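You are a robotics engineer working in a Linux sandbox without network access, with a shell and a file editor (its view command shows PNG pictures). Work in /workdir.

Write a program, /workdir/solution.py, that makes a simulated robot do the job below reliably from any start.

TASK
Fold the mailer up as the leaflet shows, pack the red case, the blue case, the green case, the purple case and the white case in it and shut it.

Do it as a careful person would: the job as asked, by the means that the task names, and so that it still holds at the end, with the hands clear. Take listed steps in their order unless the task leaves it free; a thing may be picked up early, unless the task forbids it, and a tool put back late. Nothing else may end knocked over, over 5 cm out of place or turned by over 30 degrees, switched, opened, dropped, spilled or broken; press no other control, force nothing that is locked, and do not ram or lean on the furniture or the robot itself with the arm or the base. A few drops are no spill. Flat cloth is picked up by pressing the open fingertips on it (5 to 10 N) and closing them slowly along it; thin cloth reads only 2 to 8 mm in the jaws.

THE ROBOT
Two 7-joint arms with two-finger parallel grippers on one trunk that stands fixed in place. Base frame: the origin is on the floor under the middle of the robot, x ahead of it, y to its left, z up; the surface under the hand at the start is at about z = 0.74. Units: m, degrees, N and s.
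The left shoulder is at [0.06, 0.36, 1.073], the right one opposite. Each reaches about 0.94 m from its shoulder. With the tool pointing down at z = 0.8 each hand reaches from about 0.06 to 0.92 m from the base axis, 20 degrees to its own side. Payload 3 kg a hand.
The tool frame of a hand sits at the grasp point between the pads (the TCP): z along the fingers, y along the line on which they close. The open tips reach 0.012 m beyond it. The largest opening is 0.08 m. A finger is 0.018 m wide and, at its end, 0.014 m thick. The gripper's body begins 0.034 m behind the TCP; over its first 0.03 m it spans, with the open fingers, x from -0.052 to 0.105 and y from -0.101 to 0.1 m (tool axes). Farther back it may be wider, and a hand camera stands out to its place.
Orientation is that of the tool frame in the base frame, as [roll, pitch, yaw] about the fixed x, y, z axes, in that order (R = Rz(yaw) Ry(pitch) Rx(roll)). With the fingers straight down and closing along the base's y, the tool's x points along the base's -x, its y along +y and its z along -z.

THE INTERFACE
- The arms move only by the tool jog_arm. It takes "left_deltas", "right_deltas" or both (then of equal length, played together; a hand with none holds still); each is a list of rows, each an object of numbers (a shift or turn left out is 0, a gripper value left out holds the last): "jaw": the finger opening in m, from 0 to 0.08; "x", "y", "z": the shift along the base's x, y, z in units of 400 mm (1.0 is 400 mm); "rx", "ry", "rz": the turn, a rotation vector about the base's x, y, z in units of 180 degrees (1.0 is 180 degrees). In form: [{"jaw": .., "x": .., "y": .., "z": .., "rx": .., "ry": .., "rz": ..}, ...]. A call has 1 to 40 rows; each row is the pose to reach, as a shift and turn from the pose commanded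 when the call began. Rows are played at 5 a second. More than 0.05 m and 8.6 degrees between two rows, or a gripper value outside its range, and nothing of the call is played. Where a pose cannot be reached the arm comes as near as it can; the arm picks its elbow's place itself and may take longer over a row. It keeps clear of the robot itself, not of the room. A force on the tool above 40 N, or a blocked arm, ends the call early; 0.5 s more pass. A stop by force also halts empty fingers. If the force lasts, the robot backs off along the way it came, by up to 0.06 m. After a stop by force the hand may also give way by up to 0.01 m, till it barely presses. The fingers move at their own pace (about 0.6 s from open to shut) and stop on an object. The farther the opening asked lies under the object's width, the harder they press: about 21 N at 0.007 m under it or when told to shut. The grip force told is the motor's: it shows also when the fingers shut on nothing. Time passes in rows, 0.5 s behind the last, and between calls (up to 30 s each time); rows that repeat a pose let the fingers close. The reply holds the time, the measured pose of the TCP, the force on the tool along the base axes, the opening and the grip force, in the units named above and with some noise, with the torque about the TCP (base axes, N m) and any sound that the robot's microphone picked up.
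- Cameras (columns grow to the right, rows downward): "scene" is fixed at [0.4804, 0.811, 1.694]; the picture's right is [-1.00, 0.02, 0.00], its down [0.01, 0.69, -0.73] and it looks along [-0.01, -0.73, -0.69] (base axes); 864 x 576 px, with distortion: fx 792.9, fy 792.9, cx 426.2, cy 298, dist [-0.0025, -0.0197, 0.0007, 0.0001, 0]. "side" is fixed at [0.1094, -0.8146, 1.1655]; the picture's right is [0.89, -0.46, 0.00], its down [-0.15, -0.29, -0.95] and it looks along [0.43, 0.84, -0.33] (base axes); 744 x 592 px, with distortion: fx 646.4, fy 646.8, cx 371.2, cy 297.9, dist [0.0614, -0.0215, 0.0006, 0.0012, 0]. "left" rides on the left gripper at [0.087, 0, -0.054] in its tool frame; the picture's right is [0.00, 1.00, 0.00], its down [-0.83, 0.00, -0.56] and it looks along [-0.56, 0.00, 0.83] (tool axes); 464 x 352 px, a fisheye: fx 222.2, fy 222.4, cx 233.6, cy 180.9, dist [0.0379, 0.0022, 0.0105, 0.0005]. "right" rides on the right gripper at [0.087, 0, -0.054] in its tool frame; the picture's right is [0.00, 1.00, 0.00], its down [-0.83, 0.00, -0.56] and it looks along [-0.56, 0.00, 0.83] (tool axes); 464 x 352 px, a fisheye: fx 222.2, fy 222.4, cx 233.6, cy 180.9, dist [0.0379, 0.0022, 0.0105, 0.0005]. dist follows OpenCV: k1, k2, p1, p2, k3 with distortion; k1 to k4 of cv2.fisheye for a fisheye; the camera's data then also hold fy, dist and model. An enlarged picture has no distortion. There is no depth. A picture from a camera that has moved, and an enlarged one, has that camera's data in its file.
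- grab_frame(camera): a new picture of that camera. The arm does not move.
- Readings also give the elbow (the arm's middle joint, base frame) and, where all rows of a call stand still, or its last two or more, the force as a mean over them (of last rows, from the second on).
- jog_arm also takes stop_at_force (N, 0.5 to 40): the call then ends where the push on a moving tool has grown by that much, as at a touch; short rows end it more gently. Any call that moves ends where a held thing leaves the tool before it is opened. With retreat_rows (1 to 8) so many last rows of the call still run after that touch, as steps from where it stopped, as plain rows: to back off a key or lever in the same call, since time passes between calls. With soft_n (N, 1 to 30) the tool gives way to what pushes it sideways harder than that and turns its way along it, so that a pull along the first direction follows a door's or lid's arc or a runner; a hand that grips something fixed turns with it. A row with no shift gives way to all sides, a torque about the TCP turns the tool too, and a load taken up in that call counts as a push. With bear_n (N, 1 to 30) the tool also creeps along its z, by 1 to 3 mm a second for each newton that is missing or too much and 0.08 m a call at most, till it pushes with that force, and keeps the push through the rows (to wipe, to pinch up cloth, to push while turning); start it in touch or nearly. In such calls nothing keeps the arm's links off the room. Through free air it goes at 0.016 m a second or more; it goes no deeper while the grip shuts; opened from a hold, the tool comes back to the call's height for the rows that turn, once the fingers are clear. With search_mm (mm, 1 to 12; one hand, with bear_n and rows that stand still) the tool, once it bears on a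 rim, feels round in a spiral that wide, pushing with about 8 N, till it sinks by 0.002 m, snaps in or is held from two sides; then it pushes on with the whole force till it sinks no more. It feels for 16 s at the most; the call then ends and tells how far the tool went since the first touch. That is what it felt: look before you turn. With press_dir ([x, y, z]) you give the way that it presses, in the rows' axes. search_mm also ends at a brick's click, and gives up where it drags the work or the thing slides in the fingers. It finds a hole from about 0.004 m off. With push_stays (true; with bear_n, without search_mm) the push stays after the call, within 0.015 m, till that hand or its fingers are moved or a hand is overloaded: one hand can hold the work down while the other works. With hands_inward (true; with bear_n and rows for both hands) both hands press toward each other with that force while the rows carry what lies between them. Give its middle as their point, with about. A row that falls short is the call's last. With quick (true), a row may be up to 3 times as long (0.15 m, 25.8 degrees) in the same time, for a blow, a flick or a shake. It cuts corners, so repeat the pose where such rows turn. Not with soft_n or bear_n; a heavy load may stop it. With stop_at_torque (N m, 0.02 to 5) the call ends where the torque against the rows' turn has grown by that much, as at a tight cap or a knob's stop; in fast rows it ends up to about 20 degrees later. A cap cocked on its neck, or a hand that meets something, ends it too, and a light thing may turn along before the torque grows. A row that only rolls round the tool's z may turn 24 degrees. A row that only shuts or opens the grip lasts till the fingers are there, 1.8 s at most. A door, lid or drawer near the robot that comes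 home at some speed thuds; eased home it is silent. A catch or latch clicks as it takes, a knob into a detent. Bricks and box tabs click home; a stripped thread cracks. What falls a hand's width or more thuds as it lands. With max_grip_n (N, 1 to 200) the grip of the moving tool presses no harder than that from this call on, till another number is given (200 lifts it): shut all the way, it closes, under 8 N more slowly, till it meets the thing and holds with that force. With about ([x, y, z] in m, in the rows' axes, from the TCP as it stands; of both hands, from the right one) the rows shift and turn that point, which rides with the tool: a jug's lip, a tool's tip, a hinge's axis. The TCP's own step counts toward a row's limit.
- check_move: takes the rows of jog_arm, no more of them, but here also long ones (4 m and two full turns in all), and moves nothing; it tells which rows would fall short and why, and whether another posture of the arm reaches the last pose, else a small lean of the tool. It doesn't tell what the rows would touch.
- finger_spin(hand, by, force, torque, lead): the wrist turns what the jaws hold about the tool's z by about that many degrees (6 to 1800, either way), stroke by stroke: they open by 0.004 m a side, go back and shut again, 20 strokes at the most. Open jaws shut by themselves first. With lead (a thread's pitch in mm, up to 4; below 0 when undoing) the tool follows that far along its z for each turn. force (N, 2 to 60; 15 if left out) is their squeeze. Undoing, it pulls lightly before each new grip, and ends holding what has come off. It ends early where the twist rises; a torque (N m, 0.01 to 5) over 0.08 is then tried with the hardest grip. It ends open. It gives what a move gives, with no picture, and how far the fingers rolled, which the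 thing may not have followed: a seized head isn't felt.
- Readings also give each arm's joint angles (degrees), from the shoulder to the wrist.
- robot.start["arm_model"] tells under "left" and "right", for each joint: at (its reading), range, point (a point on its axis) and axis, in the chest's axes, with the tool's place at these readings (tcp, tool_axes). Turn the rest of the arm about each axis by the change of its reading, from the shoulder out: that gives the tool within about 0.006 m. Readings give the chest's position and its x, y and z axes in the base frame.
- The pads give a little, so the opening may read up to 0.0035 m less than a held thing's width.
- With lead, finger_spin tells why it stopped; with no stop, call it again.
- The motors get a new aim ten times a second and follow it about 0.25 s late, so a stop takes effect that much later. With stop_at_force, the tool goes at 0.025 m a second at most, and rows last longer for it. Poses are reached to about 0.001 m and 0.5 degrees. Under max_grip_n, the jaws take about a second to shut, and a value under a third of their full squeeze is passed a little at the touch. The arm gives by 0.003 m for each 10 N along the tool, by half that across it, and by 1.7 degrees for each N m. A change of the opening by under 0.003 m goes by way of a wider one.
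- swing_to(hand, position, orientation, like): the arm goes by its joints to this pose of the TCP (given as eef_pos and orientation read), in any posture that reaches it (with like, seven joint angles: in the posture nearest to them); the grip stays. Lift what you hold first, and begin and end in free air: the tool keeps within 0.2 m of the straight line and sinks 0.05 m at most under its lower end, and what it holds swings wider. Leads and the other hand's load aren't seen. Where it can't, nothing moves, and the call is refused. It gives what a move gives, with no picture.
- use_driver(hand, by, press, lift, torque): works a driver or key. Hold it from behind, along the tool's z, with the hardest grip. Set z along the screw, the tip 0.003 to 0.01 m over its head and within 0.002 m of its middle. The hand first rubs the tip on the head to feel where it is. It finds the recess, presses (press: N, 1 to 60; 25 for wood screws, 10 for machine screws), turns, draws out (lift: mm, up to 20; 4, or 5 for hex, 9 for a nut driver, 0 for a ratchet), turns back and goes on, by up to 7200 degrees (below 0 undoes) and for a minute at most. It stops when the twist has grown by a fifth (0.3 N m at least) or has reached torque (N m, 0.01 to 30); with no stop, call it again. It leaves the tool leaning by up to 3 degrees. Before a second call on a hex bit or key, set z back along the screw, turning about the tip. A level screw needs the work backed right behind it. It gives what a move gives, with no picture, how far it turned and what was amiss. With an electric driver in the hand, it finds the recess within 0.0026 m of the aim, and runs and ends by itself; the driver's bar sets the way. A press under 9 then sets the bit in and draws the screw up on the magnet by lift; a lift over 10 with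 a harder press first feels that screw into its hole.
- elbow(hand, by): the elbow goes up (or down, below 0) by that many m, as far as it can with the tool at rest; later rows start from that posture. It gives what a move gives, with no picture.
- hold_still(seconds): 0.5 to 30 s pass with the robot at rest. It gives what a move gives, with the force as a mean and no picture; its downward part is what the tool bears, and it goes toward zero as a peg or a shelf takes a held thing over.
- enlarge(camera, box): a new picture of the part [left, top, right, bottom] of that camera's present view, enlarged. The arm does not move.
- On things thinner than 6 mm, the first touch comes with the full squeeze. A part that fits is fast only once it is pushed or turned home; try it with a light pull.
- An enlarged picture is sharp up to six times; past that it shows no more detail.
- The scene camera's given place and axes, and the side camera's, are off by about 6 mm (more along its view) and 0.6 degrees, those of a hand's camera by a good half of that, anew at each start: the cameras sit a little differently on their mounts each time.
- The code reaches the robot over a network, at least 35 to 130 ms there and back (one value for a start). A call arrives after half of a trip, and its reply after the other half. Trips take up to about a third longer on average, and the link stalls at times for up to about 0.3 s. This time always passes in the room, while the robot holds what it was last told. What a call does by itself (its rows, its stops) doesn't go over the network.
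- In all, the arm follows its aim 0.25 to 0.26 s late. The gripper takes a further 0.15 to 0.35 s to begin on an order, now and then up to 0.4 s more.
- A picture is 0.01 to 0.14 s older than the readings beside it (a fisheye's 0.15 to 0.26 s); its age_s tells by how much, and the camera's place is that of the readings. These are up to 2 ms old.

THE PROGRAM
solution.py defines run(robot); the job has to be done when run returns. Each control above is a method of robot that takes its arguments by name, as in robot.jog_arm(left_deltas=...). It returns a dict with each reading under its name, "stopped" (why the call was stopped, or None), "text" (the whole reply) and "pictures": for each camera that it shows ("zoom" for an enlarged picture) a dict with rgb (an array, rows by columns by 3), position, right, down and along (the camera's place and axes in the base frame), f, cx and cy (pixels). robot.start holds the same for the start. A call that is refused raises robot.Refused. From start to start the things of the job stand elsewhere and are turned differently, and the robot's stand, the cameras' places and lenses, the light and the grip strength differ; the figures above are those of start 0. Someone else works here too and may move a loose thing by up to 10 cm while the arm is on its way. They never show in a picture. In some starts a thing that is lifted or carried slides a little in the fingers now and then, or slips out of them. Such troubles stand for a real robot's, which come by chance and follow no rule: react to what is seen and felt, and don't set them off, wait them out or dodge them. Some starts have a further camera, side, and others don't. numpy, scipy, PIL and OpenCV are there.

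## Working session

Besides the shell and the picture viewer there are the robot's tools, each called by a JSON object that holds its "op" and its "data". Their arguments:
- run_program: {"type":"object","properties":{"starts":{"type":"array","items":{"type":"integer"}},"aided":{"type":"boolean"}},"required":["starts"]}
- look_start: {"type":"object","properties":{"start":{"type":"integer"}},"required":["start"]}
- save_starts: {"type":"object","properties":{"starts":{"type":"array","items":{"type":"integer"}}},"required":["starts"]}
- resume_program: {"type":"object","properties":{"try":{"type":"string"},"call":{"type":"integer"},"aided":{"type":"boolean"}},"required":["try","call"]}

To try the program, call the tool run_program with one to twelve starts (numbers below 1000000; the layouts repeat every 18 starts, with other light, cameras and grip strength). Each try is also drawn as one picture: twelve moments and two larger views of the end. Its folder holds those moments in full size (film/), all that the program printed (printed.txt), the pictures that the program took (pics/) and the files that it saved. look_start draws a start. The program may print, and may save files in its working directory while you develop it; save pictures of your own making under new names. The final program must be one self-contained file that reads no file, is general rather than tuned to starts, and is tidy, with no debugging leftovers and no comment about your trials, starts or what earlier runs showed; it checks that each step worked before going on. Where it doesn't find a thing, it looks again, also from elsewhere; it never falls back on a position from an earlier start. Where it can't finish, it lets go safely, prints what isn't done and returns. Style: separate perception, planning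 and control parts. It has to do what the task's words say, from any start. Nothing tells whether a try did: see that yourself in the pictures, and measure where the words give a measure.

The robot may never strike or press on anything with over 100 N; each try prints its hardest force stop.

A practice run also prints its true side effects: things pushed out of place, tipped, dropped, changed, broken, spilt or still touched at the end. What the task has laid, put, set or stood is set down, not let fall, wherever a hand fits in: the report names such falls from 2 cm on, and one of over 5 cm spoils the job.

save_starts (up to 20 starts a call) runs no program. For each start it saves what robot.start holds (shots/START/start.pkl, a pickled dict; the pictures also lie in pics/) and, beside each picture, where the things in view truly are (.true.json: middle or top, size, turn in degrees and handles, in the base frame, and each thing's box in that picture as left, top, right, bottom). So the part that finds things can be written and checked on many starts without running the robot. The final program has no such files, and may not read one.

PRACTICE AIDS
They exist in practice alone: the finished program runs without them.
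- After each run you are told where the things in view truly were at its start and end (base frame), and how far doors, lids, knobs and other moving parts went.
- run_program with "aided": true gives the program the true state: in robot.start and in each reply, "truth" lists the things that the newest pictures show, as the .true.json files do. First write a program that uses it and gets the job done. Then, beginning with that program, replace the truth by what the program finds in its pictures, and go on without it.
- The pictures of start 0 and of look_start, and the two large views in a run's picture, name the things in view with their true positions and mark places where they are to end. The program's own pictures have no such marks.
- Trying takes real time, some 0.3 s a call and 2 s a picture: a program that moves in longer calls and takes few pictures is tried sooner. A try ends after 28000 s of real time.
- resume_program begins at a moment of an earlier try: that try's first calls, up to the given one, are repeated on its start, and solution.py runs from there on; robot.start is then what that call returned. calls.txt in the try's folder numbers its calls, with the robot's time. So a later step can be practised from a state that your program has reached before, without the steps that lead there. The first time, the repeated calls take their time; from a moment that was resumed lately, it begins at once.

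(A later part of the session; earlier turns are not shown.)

```bash
cd /workdir && cat src/c_plan.py
```

```text
# ======================================================================================================================
# Planning
# ======================================================================================================================

TIP = 12.2                      # from the TCP to the fingertips
FINGER_WIDTH, FINGER_DEPTH = 18.4, 14.7
SHOULDER = {'left': vec(60, 360), 'right': vec(60, -360)}
AZIMUTH = {'left': 115.0, 'right': 245.0}       # middle of the directions in which a hand can point its camera side
AZIMUTH_RANGE = 130.0
REACH = 792.0                   # from the shoulder, fingers down
ELBOW_UP, ELBOW_OUT = 10.0, 70.0                # angles of the upper arm's joint; an elbow that is out keeps the wrists apart
TRAVEL_HEIGHT = 170.0
GRIP_HEIGHT = 22.0              # of the TCP over a case's bottom
CARRY_HEIGHT = GRIP_HEIGHT + 46
LEAD_X = 62.0                   # where along the mailer the leading hand works on the front wall and the lid
SLOTS = np.array([(46, 27), (46, -17), (-46, 27), (-46, -17), (0, 5)], float)


@dataclass
class Pose:
    """Place and axes of a tool, and the opening to go with them (None keeps it)."""
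    at: np.ndarray
    axes: np.ndarray
    jaw: float = None

    def shifted(self, x=0.0, y=0.0, z=0.0):
        return replace(self, at=self.at + (x, y, z))

    def at_height(self, z):
        return replace(self, at=vec(*self.at[:2], z))

    def opened(self, jaw):
        return replace(self, jaw=jaw)


class Frame:
    """A frame on the table. A mirrored one lets either hand play the part that is written for the mailer's +x side."""

    def __init__(self, pose=(0, 0, 0), side=1):
        self.origin = vec(pose[0], pose[1], 0)
        self.turn, self.flip = rot('z', pose[2]) @ np.diag([side, 1, 1]), np.diag([1, side, 1])

    def to_table(self, pose):
        return Pose(self.origin + self.turn @ pose.at, self.turn @ pose.axes @ self.flip, pose.jaw)

    def from_table(self, pose):
        return Pose(self.turn.T @ (pose.at - self.origin), self.turn.T @ pose.axes @ self.flip, pose.jaw)


def tool(azimuth, lean=0.0, roll=0.0):
    """Fingers down with the camera toward `azimuth`; the hand leans toward its camera and rolls about that direction."""
    return rot('z', azimuth) @ np.diag([1.0, -1, -1]) @ rot('y', -lean) @ rot('x', roll)


def fingertip(point, axes, offset, jaw):
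    """The pose that puts a spot at the end of the fingers (`offset` along the tool's x and y) on a point."""
    return Pose(vec(*point) - axes @ (*offset, TIP), axes, jaw)


def blade(point, jaw=0.0):
    """Pushing with the narrow face of the shut fingers that looks away from the camera."""
    return fingertip(point, tool(0, -1, 0.6), (-FINGER_WIDTH / 2, 0), jaw)


def far_pad(point, roll, jaw):
    """Working with the pad of the finger on the lid's side; the hand stands beside the mailer."""
    return fingertip(point, tool(0, 0, roll), (0, -jaw / 2), jaw)


def near_pad(point, roll, jaw):
    return fingertip(point, tool(0, 0, roll), (0, jaw / 2), jaw)


def interpolate(hand, start, end, shares):
    """Poses between two others; the hand turns the way round that its wrist allows."""
    azimuths = [AZIMUTH[hand] + wrap(bearing(pose.axes[:, 0]) - AZIMUTH[hand]) for pose in (start, end)]
    first, last = (rot('z', -azimuth) @ pose.axes for azimuth, pose in zip(azimuths, (start, end)))
    tilt = Rotation.from_matrix(first.T @ last).as_rotvec()
    return [Pose(start.at + (end.at - start.at) * share,
                 rot('z', np.interp(share, (0, 1), azimuths)) @ first @ Rotation.from_rotvec(tilt * share).as_matrix(), end.jaw)
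            for share in shares]


def angle_between(first, second):
    return np.degrees(Rotation.from_matrix(first.axes.T @ second.axes).magnitude())


def rows_along(starts, paths, step, turn):
    """Cuts the hands' paths into equally many rows of at most `step` mm and `turn` degrees."""
    rows, last = {hand: [] for hand in paths}, dict(starts)
    for k in range(max(map(len, paths.values()))):
        goals = {hand: path[min(k, len(path) - 1)] for hand, path in paths.items()}
        count = 1
        for hand, goal in goals.items():
            quarters = interpolate(hand, last[hand], goal, np.linspace(0, 1, 5))
            angle = 4 * max(map(angle_between, quarters, quarters[1:]))
            count = max(count, int(np.ceil(max(np.linalg.norm(goal.at - last[hand].at) / step, angle / turn) - 1e-6)))
        for hand, goal in goals.items():
            rows[hand] += interpolate(hand, last[hand], goal, np.arange(1, count + 1) / count)
        last = goals
    return rows


def steps(start, end, step):
    """Evenly spaced values after `start` up to `end`."""
    return np.linspace(start, end, int(np.ceil(abs(end - start) / step)) + 1)[1:]


# ---- Paths of the fingers on the card, in the mailer frame ----

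def folding_tip(angle, length):
    """Distance from the hinge and height of a fingertip that holds a panel at an angle, 9 mm inside its free edge."""
    if angle <= 90:
        out, height = (0, CARD / 2) + length * heading(angle) + CARD / 2 * heading(angle - 90)
        return vec(out, max(height - 9, 1.2))
    return (0, CARD / 2) + (length - 9) * heading(angle) + CARD / 2 * heading(angle - 90)


def ear_push(angle, end):
    """A corner of the shut fingers low against the front (end -1) or back (end 1) ear of a standing side; it rolls, not slides."""
    along, normal = heading(-90 - angle), heading(-angle)
    corner = vec(FINGER_WIDTH / 2 if angle > 90 else -FINGER_WIDTH / 2, FINGER_DEPTH)
    distance = np.interp(angle, (0, 25), (28, 39)) - FINGER_WIDTH * (angle > 90)
    x, y = (96.5, -53.5) + distance * along + CARD / 2 * normal - corner
    return fingertip((x, -end * y, 12), tool(0, 2), (0, 0), 0)


def front_point(wall, top, inner, distance):
    """(y, z) on the outer face of the inner wall, `distance` from its hinge, with the front's three folds at these angles."""
    point, direction = vec(-56.5, CARD / 2), 180
    for fold, length in (wall, 36.8), (top, 7.2), (inner, distance):
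        direction -= fold
        point = point + length * heading(direction)
    return point + CARD / 2 * heading(direction + 90)


def front_push(wall, top, inner, force=0.0):
    """The back of the far finger against the front, near its free edge, pressing along the front wall with that force."""
    upright = wall + top + inner > 90
    point = front_point(wall, top, inner, 26) + (2, 0) if upright else front_point(wall, top, inner, 37) + (1, -11)
    return fingertip((LEAD_X, *point + force * heading(-wall) / (1.3, 2.5)), tool(0, 0, np.interp(wall, (0, 60), (15, 10))), (0, -27), 28)


def front_wall_push(wall, jaw=80.0):
    """The near pad against the front wall; the far finger stays high over an inner wall that is already bent."""
    y, z = (-56.5, CARD / 2) + 36.8 * heading(180 - wall) + CARD / 2 * heading(270 - wall)
    return near_pad((LEAD_X, y + 2, z - 6), 40, jaw)


def astride_front(z, roll):
    """One finger outside the front wall and the other on the inner wall."""
    return near_pad((LEAD_X, np.interp(z, (20, 32), (-57, -59.5)), z), roll, np.interp(z, (14, 28), (30, 34)))


FLAP_HINGE, FLAP_LENGTH, FLAP_STAND = 197.3, 28.2, 40.0


def flap_pinch(point, squeeze=None, sink=0.0, give=0.0):
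    """The near finger stands on the lid while the far pad is at a point (out from the flap's hinge, up)."""
    out, up = point
    raised = 13 if up > CARD else 0
    span = vec(out + FLAP_STAND + raised, up - CARD)
    jaw = np.linalg.norm(span) - raised
    pose = far_pad((40, FLAP_HINGE + out, up - sink), bearing(span), jaw)
    return Pose(pose.at, rot('x', give) @ pose.axes, None if squeeze is None else jaw - squeeze)


def flap_tip(angle):
    """Where the far pad's end has to be to hold the flap at an angle."""
    edge = point = (0, CARD / 2) + FLAP_LENGTH * heading(angle) + CARD / 2 * heading(angle - 90)
    for _ in range(4):
        roll = bearing(point + (FLAP_STAND + 13, -CARD))
        point = edge - 9 * heading(max(angle, roll + 90))
        point[1] = max(point[1], 0.5)
    return point


def lid_point(wall, lid, short=0.0):
    """(y, z) on the lid's outer face, `short` of its nose, with the back wall and the lid folded by these angles."""
    return (56.5, CARD / 2) + 37.5 * heading(wall) + (103.3 - short) * heading(wall + lid) + CARD / 2 * heading(wall + lid - 90)


def nose_lift(wall):
    """The far pad behind the lid's nose, raising the back wall from the flat."""
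    slope = wall + min(13, wall)
    y, z = lid_point(wall, slope - wall) - 2.5 * np.clip((80 - wall) / 50, 0, 1) * heading(slope)
    return far_pad((LEAD_X, y, z - 11), np.interp(wall, (3, 15), (-10, 0)), 80)


LID_LEAN, LID_SHORT = 35.0, 41.0        # how the hand that shuts the lid leans back, and how far from the nose it presses
TUCK_GAPE = 23.0                        # how far open the lid stands while the flap is bent under


def from_behind(point, lean, corner=-1):
    """The front (-1) or back (1) edge of the shut fingertips on a point (y, z) in the middle of the mailer."""
    return fingertip((0, *point), tool(90, lean), (corner * FINGER_WIDTH / 2, 0), 0)


def from_front(point, lean):
    """The inner edges of the open fingertips on a point (y, z), to both sides of the middle of the mailer."""
    return fingertip((0, *point), tool(-90, lean), (-FINGER_WIDTH / 2, 0), 80)


def front_stop(y):
    """Fingers against the front wall, with the gripper's body clear of the flap's arc."""
    return from_front((-57.9 + y, 32), 45)


def lid_swing(wall, lid):
    """The fingers push the lid's nose while the lid leans back, and move down the lid as it comes upright."""
    slope = wall + lid
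    lean = np.interp(slope, (45, 90), (0, LID_LEAN))
    nose = lid_point(wall, lid) - np.interp(slope, (40, 70), (2.5, 0)) * heading(slope)
    return from_behind(nose - np.interp(slope, (70, 95), (11, LID_SHORT)) * heading(max(slope, 90 - lean)), lean)


def lid_press(gape):
    """The fingertips roll on the lid, which stands `gape` degrees open, from their front edge to their back edge."""
    rolled = gape < LID_LEAN
    return from_behind(lid_point(90, 90 - gape, LID_SHORT + FINGER_WIDTH * rolled), LID_LEAN, 1 if rolled else -1)


def flap_push(gape, flap):
    """The fingers hold the flap folded by `flap`, near its tip as long as that keeps them above the front wall."""
    way = 180 - gape + flap
    hinge = lid_point(90, 90 - gape) + CARD / 2 * (heading(way - 90) - heading(90 - gape))
    return from_front(hinge + min(22, (47.5 - hinge[1]) / heading(way)[1]) * heading(way), 25)


# ---- Room on the table ----

SIDES_ROOM, EARS_ROOM = rectangle(-165, 165, -32, 32), rectangle(-142, 142, -114, 114)
STATION_ROOM = mirrored([(118, -140), (118, 95), (160, 112), (160, 198), (90, 262)])
PIVOT = vec(0, 43)              # middle of the flat blank
FINGER_PRINT = np.array([(x, s * y) for x in (-11, 0, 11) for y in (26, 37, 48) for s in (1, -1)])
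HAND_PRINT = np.array([(x, y) for x in (-36, 0, 36) for y in (-101, -50, 50, 101)] + [(x, y) for x in (-52, 70, 105) for y in (-50, 0, 50)])


def clearance(grid, mask):
    """Distance of each cell from the marked ones."""
    return ndimage.distance_transform_edt(~mask) * grid.cell if mask.any() else np.full(grid.shape, 1000.0)


def stretch(hand, points):
    return np.linalg.norm(points - SHOULDER[hand], axis=-1)


def hand_at(pose, side):
    """The hand that is on this side of a mailer."""
    return 'left' if side * heading(pose[2])[1] > 0 else 'right'


def other_hand(hand):
    return 'left' if hand == 'right' else 'right'


def lead_side(pose):
    """The side of the mailer whose hand reaches the flap more easily."""
    return min((1, -1), key=lambda side: stretch(hand_at(pose, side), placed((40 * side, 210), pose)))


def choose_station(table, mailer):
    """A pose at the near edge, with the mailer's front hanging over it and room for the hands on both sides."""
    room = clearance(table.grid, ~table.free & (table.depth(table.grid.points) > 15))
    outline = np.concatenate([np.linspace(a, b, 6) for a, b in zip(STATION_ROOM[1:-2], STATION_ROOM[2:-1])])

    def cost(pose):
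        cramped = np.clip(95 - table.grid.value(room, placed(outline, pose)), 0, None).mean()
        needs = [(side, (65 * side, 155)) for side in (1, -1)] + [(lead_side(pose), (25 * lead_side(pose), 215))]
        farthest = max(stretch(hand_at(pose, side), placed(point, pose)) for side, point in needs)
        return (cramped + max(0, farthest - REACH + 15) + 0.03 * np.linalg.norm(pose[:2] - mailer.pose[:2])
                - 0.1 * table.depth(pose[:2]))

    places = itertools.product((85, 74), np.arange(-250, 251, 5))
    return min((vec(*placed(place, table.edge), table.edge[2] - 90) for place in places), key=cost)


@dataclass
class Slide:
    """How a hand that pinches a side wall moves the mailer."""
    hand: str
    grip: Pose              # in the mailer frame
    poses: list             # of the mailer

    def swept(self, mailer):
        return [faces[0] for pose in self.poses for faces in mailer.moved(pose).faces().values()]


def plan_slide(start, goal):
    """The mailer turns about its middle while that goes straight; the hand is the one whose wrist allows the turn."""
    options = []
    ends = np.array([placed(PIVOT, start), placed(PIVOT, goal)])
    for turn in wrap(goal[2] - start[2]) + vec(0, 360, -360):
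        for hand, side, azimuth in itertools.product(SHOULDER, (1, -1), (90, -90)):
            first = wrap(start[2] + azimuth - AZIMUTH[hand])
            twist = max(abs(first), abs(first + turn))
            farthest = max(stretch(hand, placed((96.5 * side, 0), pose)) for pose in (start, goal))
            cost = abs(turn) + 0.2 * farthest + 0.3 * abs(wrap(goal[2] + azimuth - 180)) + 20 * max(0, twist - AZIMUTH_RANGE)
            options.append((cost, turn, hand, side, azimuth))
    _, turn, hand, side, azimuth = min(options)
    poses = []
    for share in steps(0, 1, 1 / max(abs(turn) / 5, np.linalg.norm(ends[1] - ends[0]) / 12, 1)):
        yaw = start[2] + turn * share
        poses.append(vec(*placed(-PIVOT, (*(ends[0] + (ends[1] - ends[0]) * share), yaw)), yaw))
    return Slide(hand, Pose(vec(98 * side, 0, 28), tool(azimuth)), poses)


class Obstacles:
    """What a hand that grips a case has to keep clear of."""

    def __init__(self, table, mailer, cases):
        self.grid = grid = table.grid
        faces = [face for pair in mailer.faces().values() for face in pair]
        self.low = clearance(grid, grid.mask([face for face in faces if face[:, 2].max() > 9] + [case.outline() for case in cases]))
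        self.tall = clearance(grid, grid.mask([face for face in faces if face[:, 2].max() > 50]))
        self.unknown = ndimage.gaussian_filter((~table.free & (table.depth(grid.points) > 15)).astype(float), 3)

    def crowding(self, place, azimuth):
        fingers, hand = (placed(points, (*place, azimuth)) for points in (FINGER_PRINT, HAND_PRINT))
        value = self.grid.value
        return (60 * np.clip(5 - value(self.low, fingers), 0, None).mean() + 150 * value(self.unknown, fingers).mean()
                + 60 * np.clip(10 - value(self.tall, hand), 0, None).mean() + 60 * value(self.unknown, hand).mean())


@dataclass
class Grasp:
    hand: str
    azimuth: float
    lean: float

    def pose(self, place, height, jaw=None):
        return Pose(vec(*place[:2], height), tool(self.azimuth, self.lean), jaw)


def choose_grasp(case, obstacles, hands=tuple(SHOULDER)):
    """The least crowded way to grip a case, and its cost. Beyond its reach a hand leans back toward its shoulder."""
    options = []
    place = case.pose[:2]
    for hand, azimuth in itertools.product(hands, case.pose[2] + vec(0, 90, 180, 270)):
        distance = stretch(hand, place)
        gain = 3 * max(heading(azimuth) @ (SHOULDER[hand] - place) / distance, 0.01)
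        lean = max(0, distance - REACH) / gain
        twist = abs(wrap(azimuth - AZIMUTH[hand]))
        cost = (obstacles.crowding(place, azimuth) + 0.1 * distance + 0.08 * abs(wrap(azimuth - 180))
                + 3 * lean + 50 * max(0, lean - 15) + 20 * max(0, twist - AZIMUTH_RANGE))
        options.append((cost, Grasp(hand, azimuth, min(lean, 15))))
    return min(options, key=lambda option: option[0])[::-1]


def choose_parking(table, case, hand, obstacles, reserved):
    """A place near a case that the work will not need, and the grasp in which to set it down; None if there is none."""
    grid = table.grid
    good = (clearance(grid, ~table.free) > 28) & (reserved > 34) & (obstacles.low > 45) & (stretch(hand, grid.points) < REACH - 25)
    spots = grid.points[::3, ::3][good[::3, ::3]]
    spots = spots[np.argsort(np.linalg.norm(spots - case.pose[:2], axis=1))[:300]]

    def cost(option):
        spot, azimuth = option
        return (obstacles.crowding(spot, azimuth) + 0.1 * np.linalg.norm(spot - case.pose[:2])
                + 0.4 * (max(0, 70 - grid.value(obstacles.low, spot[None])[0]) + max(0, 50 - grid.value(reserved, spot[None])[0])))

    azimuths = table.edge[2] + vec(180, 90 if hand == 'left' else 270)
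    return min(itertools.product(spots, azimuths), key=cost, default=None)


def lies_packed(mailer, case):
    return (min(abs(mailer.local(case.pose) - slot).max() for slot in SLOTS) < 7
            and abs(wrap(case.pose[2] - mailer.pose[2], 90)) < 12)


def choose_slot(taken, near):
    """The nearest free slot, corners first, edged away from the places that are taken. All are in the mailer frame."""
    def gap(place):
        return min([44, *(abs(place - other).max() for other in taken)])

    slot = min((slot for slot in SLOTS if gap(slot) > 25), key=lambda slot: (not slot[0], np.linalg.norm(slot - near)))
    return slot + max(itertools.product(range(-4, 5), repeat=2), key=lambda shift: gap(slot + shift) - 0.3 * np.hypot(*shift))


def way_round_lid(mailer, place):
    """Points on the way from a place to the open mailer that keep a low hand clear of the raised lid."""
    x, y = mailer.local(place)
    lane = np.copysign(165, x)
    points = [(lane, y)] * int(abs(x) < 165 and y > 60) + [(lane, 20)] * int(y > 30 and not mailer.holds(place))
    return [placed(point, mailer.pose) for point in points]
```

```bash
cd /workdir && head -c 29000 src/d_ctrl.py
```

```text
# ======================================================================================================================
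# Control
# ======================================================================================================================

class Hitch(Exception):
    """A move did not go as planned."""


@dataclass
class Pin:
    """A hand that holds the mailer down."""
    hand: str
    force: float
    frame: Frame            # of the mailer
    offset: np.ndarray      # from the hand to that frame
    renewals: int = 1


class Arms:
    """The robot's arms and hand cameras, in the table frame."""

    def __init__(self, robot):
        self.robot, self.readings = robot, robot.start
        self.aims = {hand: self.measured(hand) for hand in SHOULDER}
        self.mounts = {hand: np.zeros(6) for hand in SHOULDER}
        self.jaws = {hand: self.opening(hand) for hand in SHOULDER}     # as last ordered
        self.greys = {}
        self.clicks = 0
        self.pin = None

    def measured(self, hand):
        axes = Rotation.from_euler('xyz', self.readings[f'{hand}_orientation'], degrees=True).as_matrix()
        return Pose(np.array(self.readings[f'{hand}_eef_pos']) * 1000 - TABLE_Z * UP, axes)

    def force(self, hand):
        return np.array(self.readings.get(f'{hand}_mean force', self.readings[f'{hand}_wrist_force']))

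    def opening(self, hand):
        return self.readings[f'{hand}_opening'] * 1000

    def wait(self, seconds):
        self.readings = self.robot.hold_still(seconds=seconds)

    def view(self, hand):
        picture = self.robot.grab_frame(camera=hand)['pictures'][hand]
        view = View(hand, picture, self.opening(hand), self.mounts[hand], self.greys.get(hand))
        self.greys[hand] = view.grey
        return view

    def swing_elbow(self, hand, swivel):
        """In free air, swings an elbow outward to this angle of the upper arm's joint."""
        turn, pitch, before, elbow, forearm, wrist, flange = self.readings[f'{hand}_joint angles']
        twist = 0.6 * (ELBOW_UP - swivel)
        like = [turn + before - swivel, max(pitch, 0.4 * swivel), swivel, elbow, twist, wrist, flange + 0.7 * (forearm - twist)]
        with suppress(self.robot.Refused):
            self.readings = self.robot.swing_to(hand=hand, position=self.readings[f'{hand}_eef_pos'],
                                                orientation=self.readings[f'{hand}_orientation'], like=like)
        self.aims[hand] = self.measured(hand)

    def raise_elbows(self):
        for hand in SHOULDER:
            if abs(self.readings[f'{hand}_joint angles'][2] - ELBOW_UP) > 35 and self.aims[hand].at[2] > TRAVEL_HEIGHT - 30:
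                self.swing_elbow(hand, ELBOW_UP)

    def hold_down(self, pin):
        self.pin = pin
        self.move({pin.hand: [self.aims[pin.hand]] * 9}, bear_n=pin.force, push_stays=True, press_dir=[0, 0, -1])

    def _follow_pin(self, moved):
        """The mailer goes with the hand that holds it down, which yields a little."""
        if self.pin and self.pin.hand in moved:
            self.pin = None
        elif self.pin:
            self.pin.frame.origin[:2] = self.measured(self.pin.hand).at[:2] + self.pin.offset

    def _renew_pin(self, stopped):
        """Holds the mailer down again if a jolt made that hand let go."""
        pin = self.pin
        if not (pin and pin.renewals and f'({pin.hand} hand)' in stopped):
            return False
        self.aims[pin.hand] = self.measured(pin.hand)
        self.hold_down(replace(pin, renewals=pin.renewals - 1))
        return True

    def _deltas(self, hand, poses):
        """Rows for jog_arm. Small changes of the opening are left out, since the jaws would open wide for them."""
        aim, jaw, rows = self.aims[hand], self.jaws[hand], []
        for pose in poses:
            turn = Rotation.from_matrix(pose.axes @ aim.axes.T).as_rotvec() / np.pi
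            rows.append(dict(zip(('x', 'y', 'z', 'rx', 'ry', 'rz'), map(float, (*(pose.at - aim.at) / 400, *turn)))))
            if pose.jaw is not None and abs(pose.jaw - jaw) > 3.2:
                jaw = float(np.clip(pose.jaw, 0, 80))
                rows[-1]['jaw'] = jaw / 1000
        return rows

    def _note_jaw(self, hand, played, stopped):
        """Keeps track of the ordered opening; a stop halts empty fingers where they are."""
        self.jaws[hand] = [self.jaws[hand], *(row['jaw'] * 1000 for row in played if 'jaw' in row)][-1]
        if stopped and self.readings[f'{hand}_grasp_force'] < 12:
            self.jaws[hand] = self.opening(hand)

    def _note_aim(self, hand, poses, reply, touched_in, options):
        """Keeps track of the commanded pose, from which the next rows count."""
        measured = self.measured(hand)
        if touched_in:
            before, after = [self.aims[hand], *poses][touched_in - 1:touched_in + 1]
            way = (after.at - before.at) / (np.linalg.norm(after.at - before.at) + 1e-9)
            self.aims[hand] = Pose(after.at + way * (way @ (measured.at - after.at)), after.axes)
        elif reply['stopped'] or 'out of reach' in reply['text']:
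            self.aims[hand] = measured
        elif 'bear_n' in options:
            self.aims[hand] = poses[-1].at_height(measured.at[2] - 0.3 * self.force(hand)[2]).opened(None)
        else:
            self.aims[hand] = poses[-1].opened(None)

    def settle(self, hand, gain):
        """In free air, moves the noted aim part of the way to the measured pose, or all the way if that is far off."""
        aim, measured = self.aims[hand], self.measured(hand)
        self.aims[hand], = interpolate(hand, aim, measured, [1 if np.linalg.norm(aim.at - measured.at) > 5 else gain])

    def move(self, paths, step=40.0, turn=8.0, carrying=False, exact=True, **options):
        """Takes the hands along their paths. Tells whether a touch that was asked for ended the move."""
        rows = rows_along(self.aims, paths, step, turn)
        while all(rows.values()):
            deltas = {f'{hand}_deltas': self._deltas(hand, poses[:40]) for hand, poses in rows.items()}
            try:
                self.readings = reply = self.robot.jog_arm(**deltas, **options)
            except self.robot.Refused as refusal:
                raise Hitch(f'a move was refused: {refusal}') from refusal
            text = reply['text']
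            self.clicks += ''.join(re.findall(r'heard:.*', text)).count('click')
            stop = re.search(r'stopped in row (\d+)', text)
            played = int(stop[1]) if stop else 40
            touched = 'as much as was asked' in text
            for hand, poses in rows.items():
                self._note_jaw(hand, deltas[f'{hand}_deltas'][:played], reply['stopped'])
                self._note_aim(hand, poses[:40], reply, touched and min(played, len(poses)), options)
            self._follow_pin(() if 'bear_n' in options else paths)
            if touched:
                return True
            if reply['stopped'] and (carrying or 'held thing left' not in text) and not self._renew_pin(reply['stopped']):
                raise Hitch(reply['stopped'])
            shortfalls = re.findall(r'short by ([\d.]+) m and ([\d.]+)', text)
            if exact and any(float(m) > 0.005 or float(degrees) > 3 for m, degrees in shortfalls):
                raise Hitch('a pose was out of reach')
            rows = {hand: poses[played:] for hand, poses in rows.items()}
        return False

    def way_for(self, hand, poses):
        """Where the other hand has to go, if it is idle, to let this one pass through the poses."""
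        other = other_hand(hand)
        idle, side = self.aims[other], np.sign(SHOULDER[other][1])
        points = np.concatenate([np.linspace(a.at, b.at, 6) for a, b in zip([self.aims[hand], *poses], poses)])
        gap = 245 + 60 * max(abs(pose.axes[1, 1]) for pose in (*poses, idle))
        ahead = points[:, 0] - idle.at[0]
        needed = (side * points[:, 1] + np.sqrt(np.clip(gap ** 2 - 0.3 * ahead ** 2, 0, None))).max()
        if idle.at[2] < 75 or side * idle.at[1] > needed - 10:
            return {}
        return {other: Pose(vec(min(idle.at[0], 720), side * needed, 200), tool(90 * side))}

    def travel(self, goals):
        """Takes the hands up, across and down to poses in free air; one after the other where they might meet."""
        if len(goals) == 1:
            (hand, goal), = goals.items()
            goals = {**self.way_for(hand, [goal]), **goals}
        starts = {hand: self.aims[hand] for hand in goals}
        rises = {hand: max(0, TRAVEL_HEIGHT - start.at[2]) for hand, start in starts.items()}
        turns = [list(goals)]
        if len(goals) == 2:
            left, right = (np.linspace(starts[hand].at[:2], goals[hand].at[:2], 10) for hand in ('left', 'right'))
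            gaps = np.linalg.norm(left - right, axis=1)
            if gaps[0] < 250:
                rises = dict.fromkeys(goals, max(rises.values()))
            if gaps.min() < min(240, gaps[0] - 20, gaps[-1] - 20):
                left_first = np.linalg.norm(left[-1] - right[0]) > np.linalg.norm(right[-1] - left[0])
                turns = [[hand] for hand in sorted(goals, reverse=not left_first)]
        for hands in turns:
            self.move({hand: [starts[hand].shifted(z=rises[hand]), goals[hand].at_height(max(goals[hand].at[2], TRAVEL_HEIGHT)),
                              goals[hand], goals[hand]] for hand in hands}, exact=False)
        for hand, goal in goals.items():
            if np.linalg.norm(self.measured(hand).at - goal.at) > 12 or angle_between(self.measured(hand), goal) > 5:
                raise Hitch('a pose was out of reach')
            self.settle(hand, 0.25)


class Hand:
    """One hand, working in a frame."""

    def __init__(self, arms, name, frame=Frame()):
        self.arms, self.name, self.frame = arms, name, frame

    @property
    def aim(self):
        return self.frame.from_table(self.arms.aims[self.name])

    @property
    def measured(self):
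        return self.frame.from_table(self.arms.measured(self.name))

    @property
    def force(self):
        return self.frame.turn.T @ self.arms.force(self.name)

    @property
    def opening(self):
        return self.arms.opening(self.name)

    def path(self, poses):
        return {self.name: [self.frame.to_table(pose) for pose in poses]}

    def go(self, *poses, **options):
        return self.arms.move(self.path(poses), **options)

    def travel(self, pose):
        self.arms.travel({self.name: self.frame.to_table(pose)})

    def grip(self, jaw, **options):
        self.go(*[self.aim.opened(jaw)] * 3, **options)

    def offset(self, pose):
        """The aim that gets the hand to a pose against a springy load, going by how far the arm gave way so far."""
        return pose.shifted(*np.clip(self.aim.at - self.measured.at, -5, 5))

    def steer(self, *poses):
        self.go(*map(self.offset, poses))

    def descend(self, pose):
        """Comes down to a pose, feeling for anything in the way."""
        if self.go(pose, step=5, stop_at_force=5):
            raise Hitch('something was in the way of the fingers')
        if np.linalg.norm(self.force) < 2:
            self.arms.settle(self.name, 0.4)

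    def lower(self, pose):
        self.travel(pose.at_height(max(pose.at[2] + 20, 58)))
        self.descend(pose)

    def feel_for(self, pose):
        """From just above, finds a surface that should stop the hand at this pose."""
        if not self.go(pose.shifted(z=-5), step=0.8, stop_at_force=2):
            raise Hitch('the fingers found nothing to stand on')

    def touch(self, pose):
        self.lower(pose.shifted(z=4.5))
        self.feel_for(pose)

    def hold_down(self, force):
        """Presses on the mailer till the hand is moved again."""
        self.arms.hold_down(Pin(self.name, force, self.frame, self.frame.origin[:2] - self.arms.measured(self.name).at[:2]))

    def pin(self, pose, force):
        self.travel(pose.at_height(TRAVEL_HEIGHT))
        self.arms.swing_elbow(self.name, ELBOW_OUT)
        self.touch(pose)
        self.hold_down(force)

    def pin_card(self, y, force, jaw=56):
        """The hand leans outward, away from the working one."""
        self.pin(fingertip((-72, y, CARD), tool(180, 8), (FINGER_WIDTH / 2, 0), jaw), force)


def pry_up(hand, hinge, y, length):
    """Presses on the free edge of a flat panel and lifts it by friction. Returns how far off its place the edge was."""
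    hand.touch(blade((hinge + length + 5, y, 0.2)))
    pressing, advance = hand.aim.shifted(z=0.3), 8
    for _ in range(6):
        pressing = pressing.shifted(x=-advance)
        hand.go(*[pressing] * 3, step=1.2)
        if hand.force[0] > 11:
            break
        advance = min((13 - hand.force[0]) / 2.5, 4)
    else:
        raise Hitch('the finger did not meet the edge of the card')
    preload = hand.measured.at[0] - pressing.at[0]
    offset = hand.measured.at[0] - FINGER_WIDTH / 2 - hinge - length
    arc = [(length - preload * (1 - angle / 125)) * heading(angle) for angle in (*range(1, 10), *np.arange(10, 51, 2.5))]
    hand.go(*[pressing.shifted(x=out + preload - length, z=up) for out, up in arc])
    hand.go(blade((hinge + length + 5 + offset, y, arc[-1][1] - 4)), step=8)
    return offset


def fold_panel(hand, hinge, y, length, angle, top, dwell):
    """Folds a panel that now stands at `angle` inward to `top` and holds it there, since the card springs back."""
    def holding(fold, gap):
        out, up = folding_tip(fold, length)
        return blade((hinge + out + gap, y, up))

    if angle < 14:
        hinge += pry_up(hand, hinge, y, length)
        hand.go(holding(15, 4.5).shifted(z=5), holding(15, 4.5).shifted(z=0.5), step=5)
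    else:
        hand.lower(holding(15, 8).shifted(z=2))
    hand.go(*[holding(fold, -1.5) for fold in (*range(20, 101, 5), 100, 100)])
    if hand.force[0] < 1.2:
        hand.go(holding(60, 10))
        raise Hitch('the finger slipped over the edge of the card')
    hand.go(*[holding(fold, -1.5) for fold in steps(100, top, 5)])
    hand.arms.wait(dwell)
    hand.go(*[holding(fold, 2) for fold in steps(top, 70, 10)], holding(70, 8).shifted(z=25))


def fold_ear(hand, end):
    beside = ear_push(0, end).shifted(x=17)
    hand.lower(beside.shifted(y=-55 * end))
    hand.go(beside, step=12)
    hand.go(*[ear_push(angle, end) for angle in np.linspace(0, 158, 22)])
    hand.arms.wait(4)
    hand.go(*[ear_push(angle, end) for angle in steps(158, 70, 16)], ear_push(70, end).shifted(z=50))


def right_side(hand):
    """Pushes a side, which gives way when its ears are folded, upright again."""
    hand.lower(blade((116, 0, 26)))
    hand.go(blade((94, 0, 26)), step=2, stop_at_force=3)
    hand.go(blade((108, 0, 26)), blade((108, 0, 50)))


def slide_mailer(arms, mailer, slide):
    hand = Hand(arms, slide.hand, Frame(mailer.pose))
    hand.lower(slide.grip.opened(26))
    hand.grip(0, max_grip_n=15)
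    try:
        if hand.opening < 0.8:
            raise Hitch('the fingers missed the side wall')
        arms.move({slide.hand: [Frame(pose).to_table(slide.grip) for pose in slide.poses]}, carrying=True)
    finally:
        hand.grip(26)


def raise_front(hand, wall, top, inner):
    """Stands the overhanging front up from these folds and brings it over the ears, with a finger on either side of the wall."""
    if top + inner > 70:
        hand.lower(front_wall_push(wall).shifted(y=-12))
        hand.go(*[front_wall_push(fold) for fold in steps(wall, 86, 2)])
        hand.go(*[front_wall_push(86, jaw) for jaw in (72, 64, 56, 48, 41, 34, 34, 34)])
        hand.go(*[astride_front(34, roll) for roll in (35, 30, 25, 20, 15)])
        return
    start = front_push(wall, top, inner)
    hand.lower(start.shifted(y=-12))
    if wall < 10:
        if not hand.go(start.shifted(y=6), step=0.8, stop_at_force=2):
            raise Hitch('the finger did not meet the front edge')
        shift, wall = hand.measured.at[1] - start.at[1] - 0.5, 36
        hand.go(*[front_push(fold, top + min(fold, 7), inner + min(fold, 5), np.interp(fold, (0, 6, 36), (4, 7, 0))).shifted(y=shift)
                  for fold in (*np.arange(0, 6, 0.8), *range(6, wall + 1, 2))])
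    hand.go(*[front_push(fold, top + 8, inner + 5) for fold in steps(wall, 88, 3)])
    hand.arms.wait(5)
    for folds in np.array_split(steps(top + 8, 86, 3), 4):
        hand.go(*[front_push(90, fold, inner + 6) for fold in folds])
    hand.go(*[astride_front(37, 17)] * 3, step=3)


def press_inner_wall(hand):
    """Slides down astride the front wall, which turns the inner wall down; eases off where that catches."""
    for _ in range(5):
        for z in 32, 28, 24, 20, 14, 8, 5:
            hand.go(*[astride_front(z, np.interp(z, (28, 33), (0, 8)))] * 3, step=2, max_grip_n=200)
            if hand.force[2] > 14:
                break
        else:
            return
        hand.go(*[astride_front(37, 17)] * 3, step=3)
    raise Hitch('the inner wall would not go down')


def squeeze_front(hand):
    """Brings the inner wall up against the front wall; its tabs scrape over the floor."""
    for jaw in 26, 22, 18, 14:
        hand.go(*[near_pad((LEAD_X, -57.5, 5), 0, jaw)] * 3)
    for pull, lift in (0, 0), (2, 0), (0, 1), (4, 1), (0, 0), (6, 2):
        hand.go(*[Pose(vec(LEAD_X, -52.5 - pull, 17.5 + lift), tool(0), 0)] * 6, step=2)
        if hand.opening < 11:
            break
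    if not 7 < hand.opening < 14:
        raise Hitch('the inner wall did not come up against the front wall')


def latch_front(hand, latched):
    """Eases the grip and slides down the squeezed walls till their tabs click into the floor."""
    wall = Pose(vec(LEAD_X, -52.5, 17.5), tool(0))
    for grip, z in (14, 15), (14, 13), (11, 12), (11, 11), (8, 10), (8, 9), (6, 9), (14, 7):
        hand.go(*[wall.at_height(z)] * 3, step=1, max_grip_n=grip)
        if latched() or hand.force[2] > 26:
            break
    hand.go(wall, step=3)
    hand.grip(24, max_grip_n=200)
    hand.go(*[Pose(vec(LEAD_X, -28, 22), tool(0), 80)] * 3, step=8)


def hold_front_wall(hand, tilt):
    """Takes the mailer by its front wall and tips it forward, which lifts the lid's end off the table."""
    wall = Pose(vec(-55, -53, 27), tool(180))
    hand.lower(wall.opened(30))
    hand.grip(0, max_grip_n=200)
    if not 6 < hand.opening < 13:
        hand.grip(30)
        raise Hitch('the fingers missed the front wall')
    tip_mailer(hand, tilt)


def tip_mailer(hand, tilt):
    foot = vec(-55, -58, 0)
    hand.go(Pose(foot + rot('x', tilt) @ (0, 5, 27), rot('x', tilt) @ tool(180)), turn=1.5)


def crease_flap(hand):
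    """Pinches the flap up against a finger that stands on the lid."""
    preload, top = vec(-11.4, 0), 111
    hand.lower(flap_pinch((FLAP_LENGTH + 7, -8), 0, -14))
    hand.go(flap_pinch((FLAP_LENGTH + 7, -8), 0, -10))
    hand.go(*[flap_pinch((FLAP_LENGTH, -8), 12, -10)] * 5, max_grip_n=15)
    hand.go(*[flap_pinch(preload + (FLAP_LENGTH - k, 9.5 * k - 8), None, 10 * k - 10) for k in steps(0, 1, 0.2)])
    hand.go(*[flap_pinch(preload + (FLAP_LENGTH - 1, 1.5), None, 8, 1.2)] * 2, step=2)
    path, jaw = [], 100
    for angle in range(21, top + 1, 3):
        pose = flap_pinch(preload + flap_tip(angle), np.interp(angle, (20, 45, 80), (6, 4, 1.5)), 8, 1.2)
        if pose.jaw < jaw - 3.2 or angle == top:
            jaw = pose.jaw
        path.append(pose.opened(jaw))
    hand.go(*path)
    hand.arms.wait(2)
    clear = preload + (0.9 * FLAP_LENGTH, 0.6 * FLAP_LENGTH)
    hand.go(*[flap_pinch(preload + flap_tip(90), 0, 8, 1.2)] * 2, *[flap_pinch(clear, 0, 8, 1.2)] * 2)
    hand.go(flap_pinch(clear, None, -2), flap_pinch(clear, None, -60), step=15)


def raise_back_wall(lead, helper):
    """Lifts the lid by its nose till the back wall's fold is set; the helper holds the tipped mailer."""
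    lead.lower(far_pad((LEAD_X, 212, 3), -10, 80))
    lead.go(far_pad((LEAD_X, 199, 3), -10, 80), *map(nose_lift, (4, 6, 8, 11, 14)), step=15)
    tip_mailer(helper, 0)
    lead.go(*map(nose_lift, (*steps(14, 66, 4), *steps(66, 20, 6))), far_pad((LEAD_X, 205, 130), 0, 80))


def stop_front(hand):
    """Sets the open fingers before the front wall. The mailer is pushed against them from now on, which keeps it square."""
    hand.lower(front_stop(-12))
    hand.go(*[front_stop(2)] * 3, step=3)
    hand.frame.origin += hand.frame.turn @ (0, hand.measured.at[1] - front_stop(0).at[1], 0)


def swing_lid_over(hand, wall, lid):
    """Stands the back wall up from these folds and brings the lid down till its flap hangs over the front wall."""
    hand.lower(lid_swing(wall - 5, lid).shifted(y=12))
    bent = min(lid + 12, 85 - TUCK_GAPE)
    hand.go(lid_swing(wall - 5, lid), lid_swing(wall, lid), lid_swing(wall + 3, lid + 5),
            *[lid_swing(angle, bent) for angle in steps(wall + 4, 90, 3)])
    hand.go(*map(lid_press, steps(90 - bent, TUCK_GAPE, 3)), lid_press(TUCK_GAPE))


def tuck_flap(back, front, extra):
    """One hand bends the flap under while the other lowers the lid. Tells whether the flap went in behind the front wall."""
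    back.steer(*[lid_press(TUCK_GAPE)] * 3)
    first = flap_push(TUCK_GAPE, 50)
    front.go(front.aim.shifted(y=-20), *[first.shifted(y=-15)] * 2, step=15)
    front.arms.settle(front.name, 0.5)
    front.go(*[flap_push(TUCK_GAPE, flap) for flap in (*steps(45, 105 + extra, 4), 105 + extra)])
    for gape in 20, 17, 14, 12, 10:
        goals = {back: lid_press(gape), front: flap_push(gape, min(107, 92 + gape) + extra * (gape > 12))}
        back.arms.move({name: path for hand, goal in goals.items() for name, path in hand.path([hand.offset(goal)] * 4).items()})
        if back.force[2] > 18:
            return False
    return True


def press_home(hand):
    """Presses down a lid whose flap is in, and gives its fold time to set."""
    for gape in 6, 2, -2:
        hand.steer(*[lid_press(gape)] * 4)
        if hand.force[2] > 22:
            break
    hand.arms.wait(5)


def shut_lid(back, front, wall, lid):
    stop_front(front)
    swing_lid_over(back, wall, lid)
    try:
        tucked = any(tuck_flap(back, front, extra) for extra in (0, 4, 8))
    finally:
        front.go(front.aim.shifted(y=-10, z=2), from_front((-85, 45), 45), step=15)
    if not tucked:
        back.go(*map(lid_press, steps(TUCK_GAPE, 80, 6)), lid_swing(50, 35).shifted(y=15))
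        raise Hitch('the flap would not go in')
    press_home(back)
    back.go(back.aim.shifted(z=15), back.aim.shifted(y=30, z=70), step=8)


def press_lid(hand):
    """Presses home a lid that has come up a little."""
    home = Pose(vec(20, -32, 38 + TIP), tool(0), 0)
    hand.lower(home.shifted(z=45))
    hand.go(home, step=2, stop_at_force=8)


def lower_case(hand, pose):
    """Lowers a held case, which should stand at this pose of the hand, till it bears on something."""
    if not hand.go(pose.shifted(z=5), step=5, stop_at_force=3):
        hand.go(pose.shifted(z=-6), step=1, stop_at_force=2)


def release_case(hand):
    hand.grip(44)
    hand.go(hand.aim.shifted(z=20), *[hand.aim.at_height(85)] * 2, step=20)


def move_case(hand, start, way, goal):
    """Takes a case from one pose of the hand to another, low over the table. If that fails, it is put back."""
    def holding():
        return abs(hand.opening - CASE_WIDTH + 1) < 3.5

    if hand.go(start.shifted(z=22), start, step=5, stop_at_force=5):
        raise Hitch('something was in the way of the fingers')
    hand.grip(0, max_grip_n=200)
    if not holding():
        hand.grip(52)
        raise Hitch('the fingers did not close on the case')
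    try:
        hand.go(start.at_height(CARRY_HEIGHT), step=15, carrying=True)
        hand.go(*way, *[goal.at_height(CARRY_HEIGHT)] * 2, step=25, carrying=True)
        if not holding():
            raise Hitch('the case slipped out of the fingers')
        lower_case(hand, goal)
        if hand.aim.at[2] > goal.at[2] + 12:
            raise Hitch('something was in the way of the case')
    except Hitch:
        if holding():
            with suppress(Hitch):
                hand.go(hand.aim.at_height(CARRY_HEIGHT), *way[::-1], start.at_height(CARRY_HEIGHT), step=25)
            lower_case(hand, hand.aim.at_height(start.at[2]))
        raise
    finally:
        release_case(hand)
```

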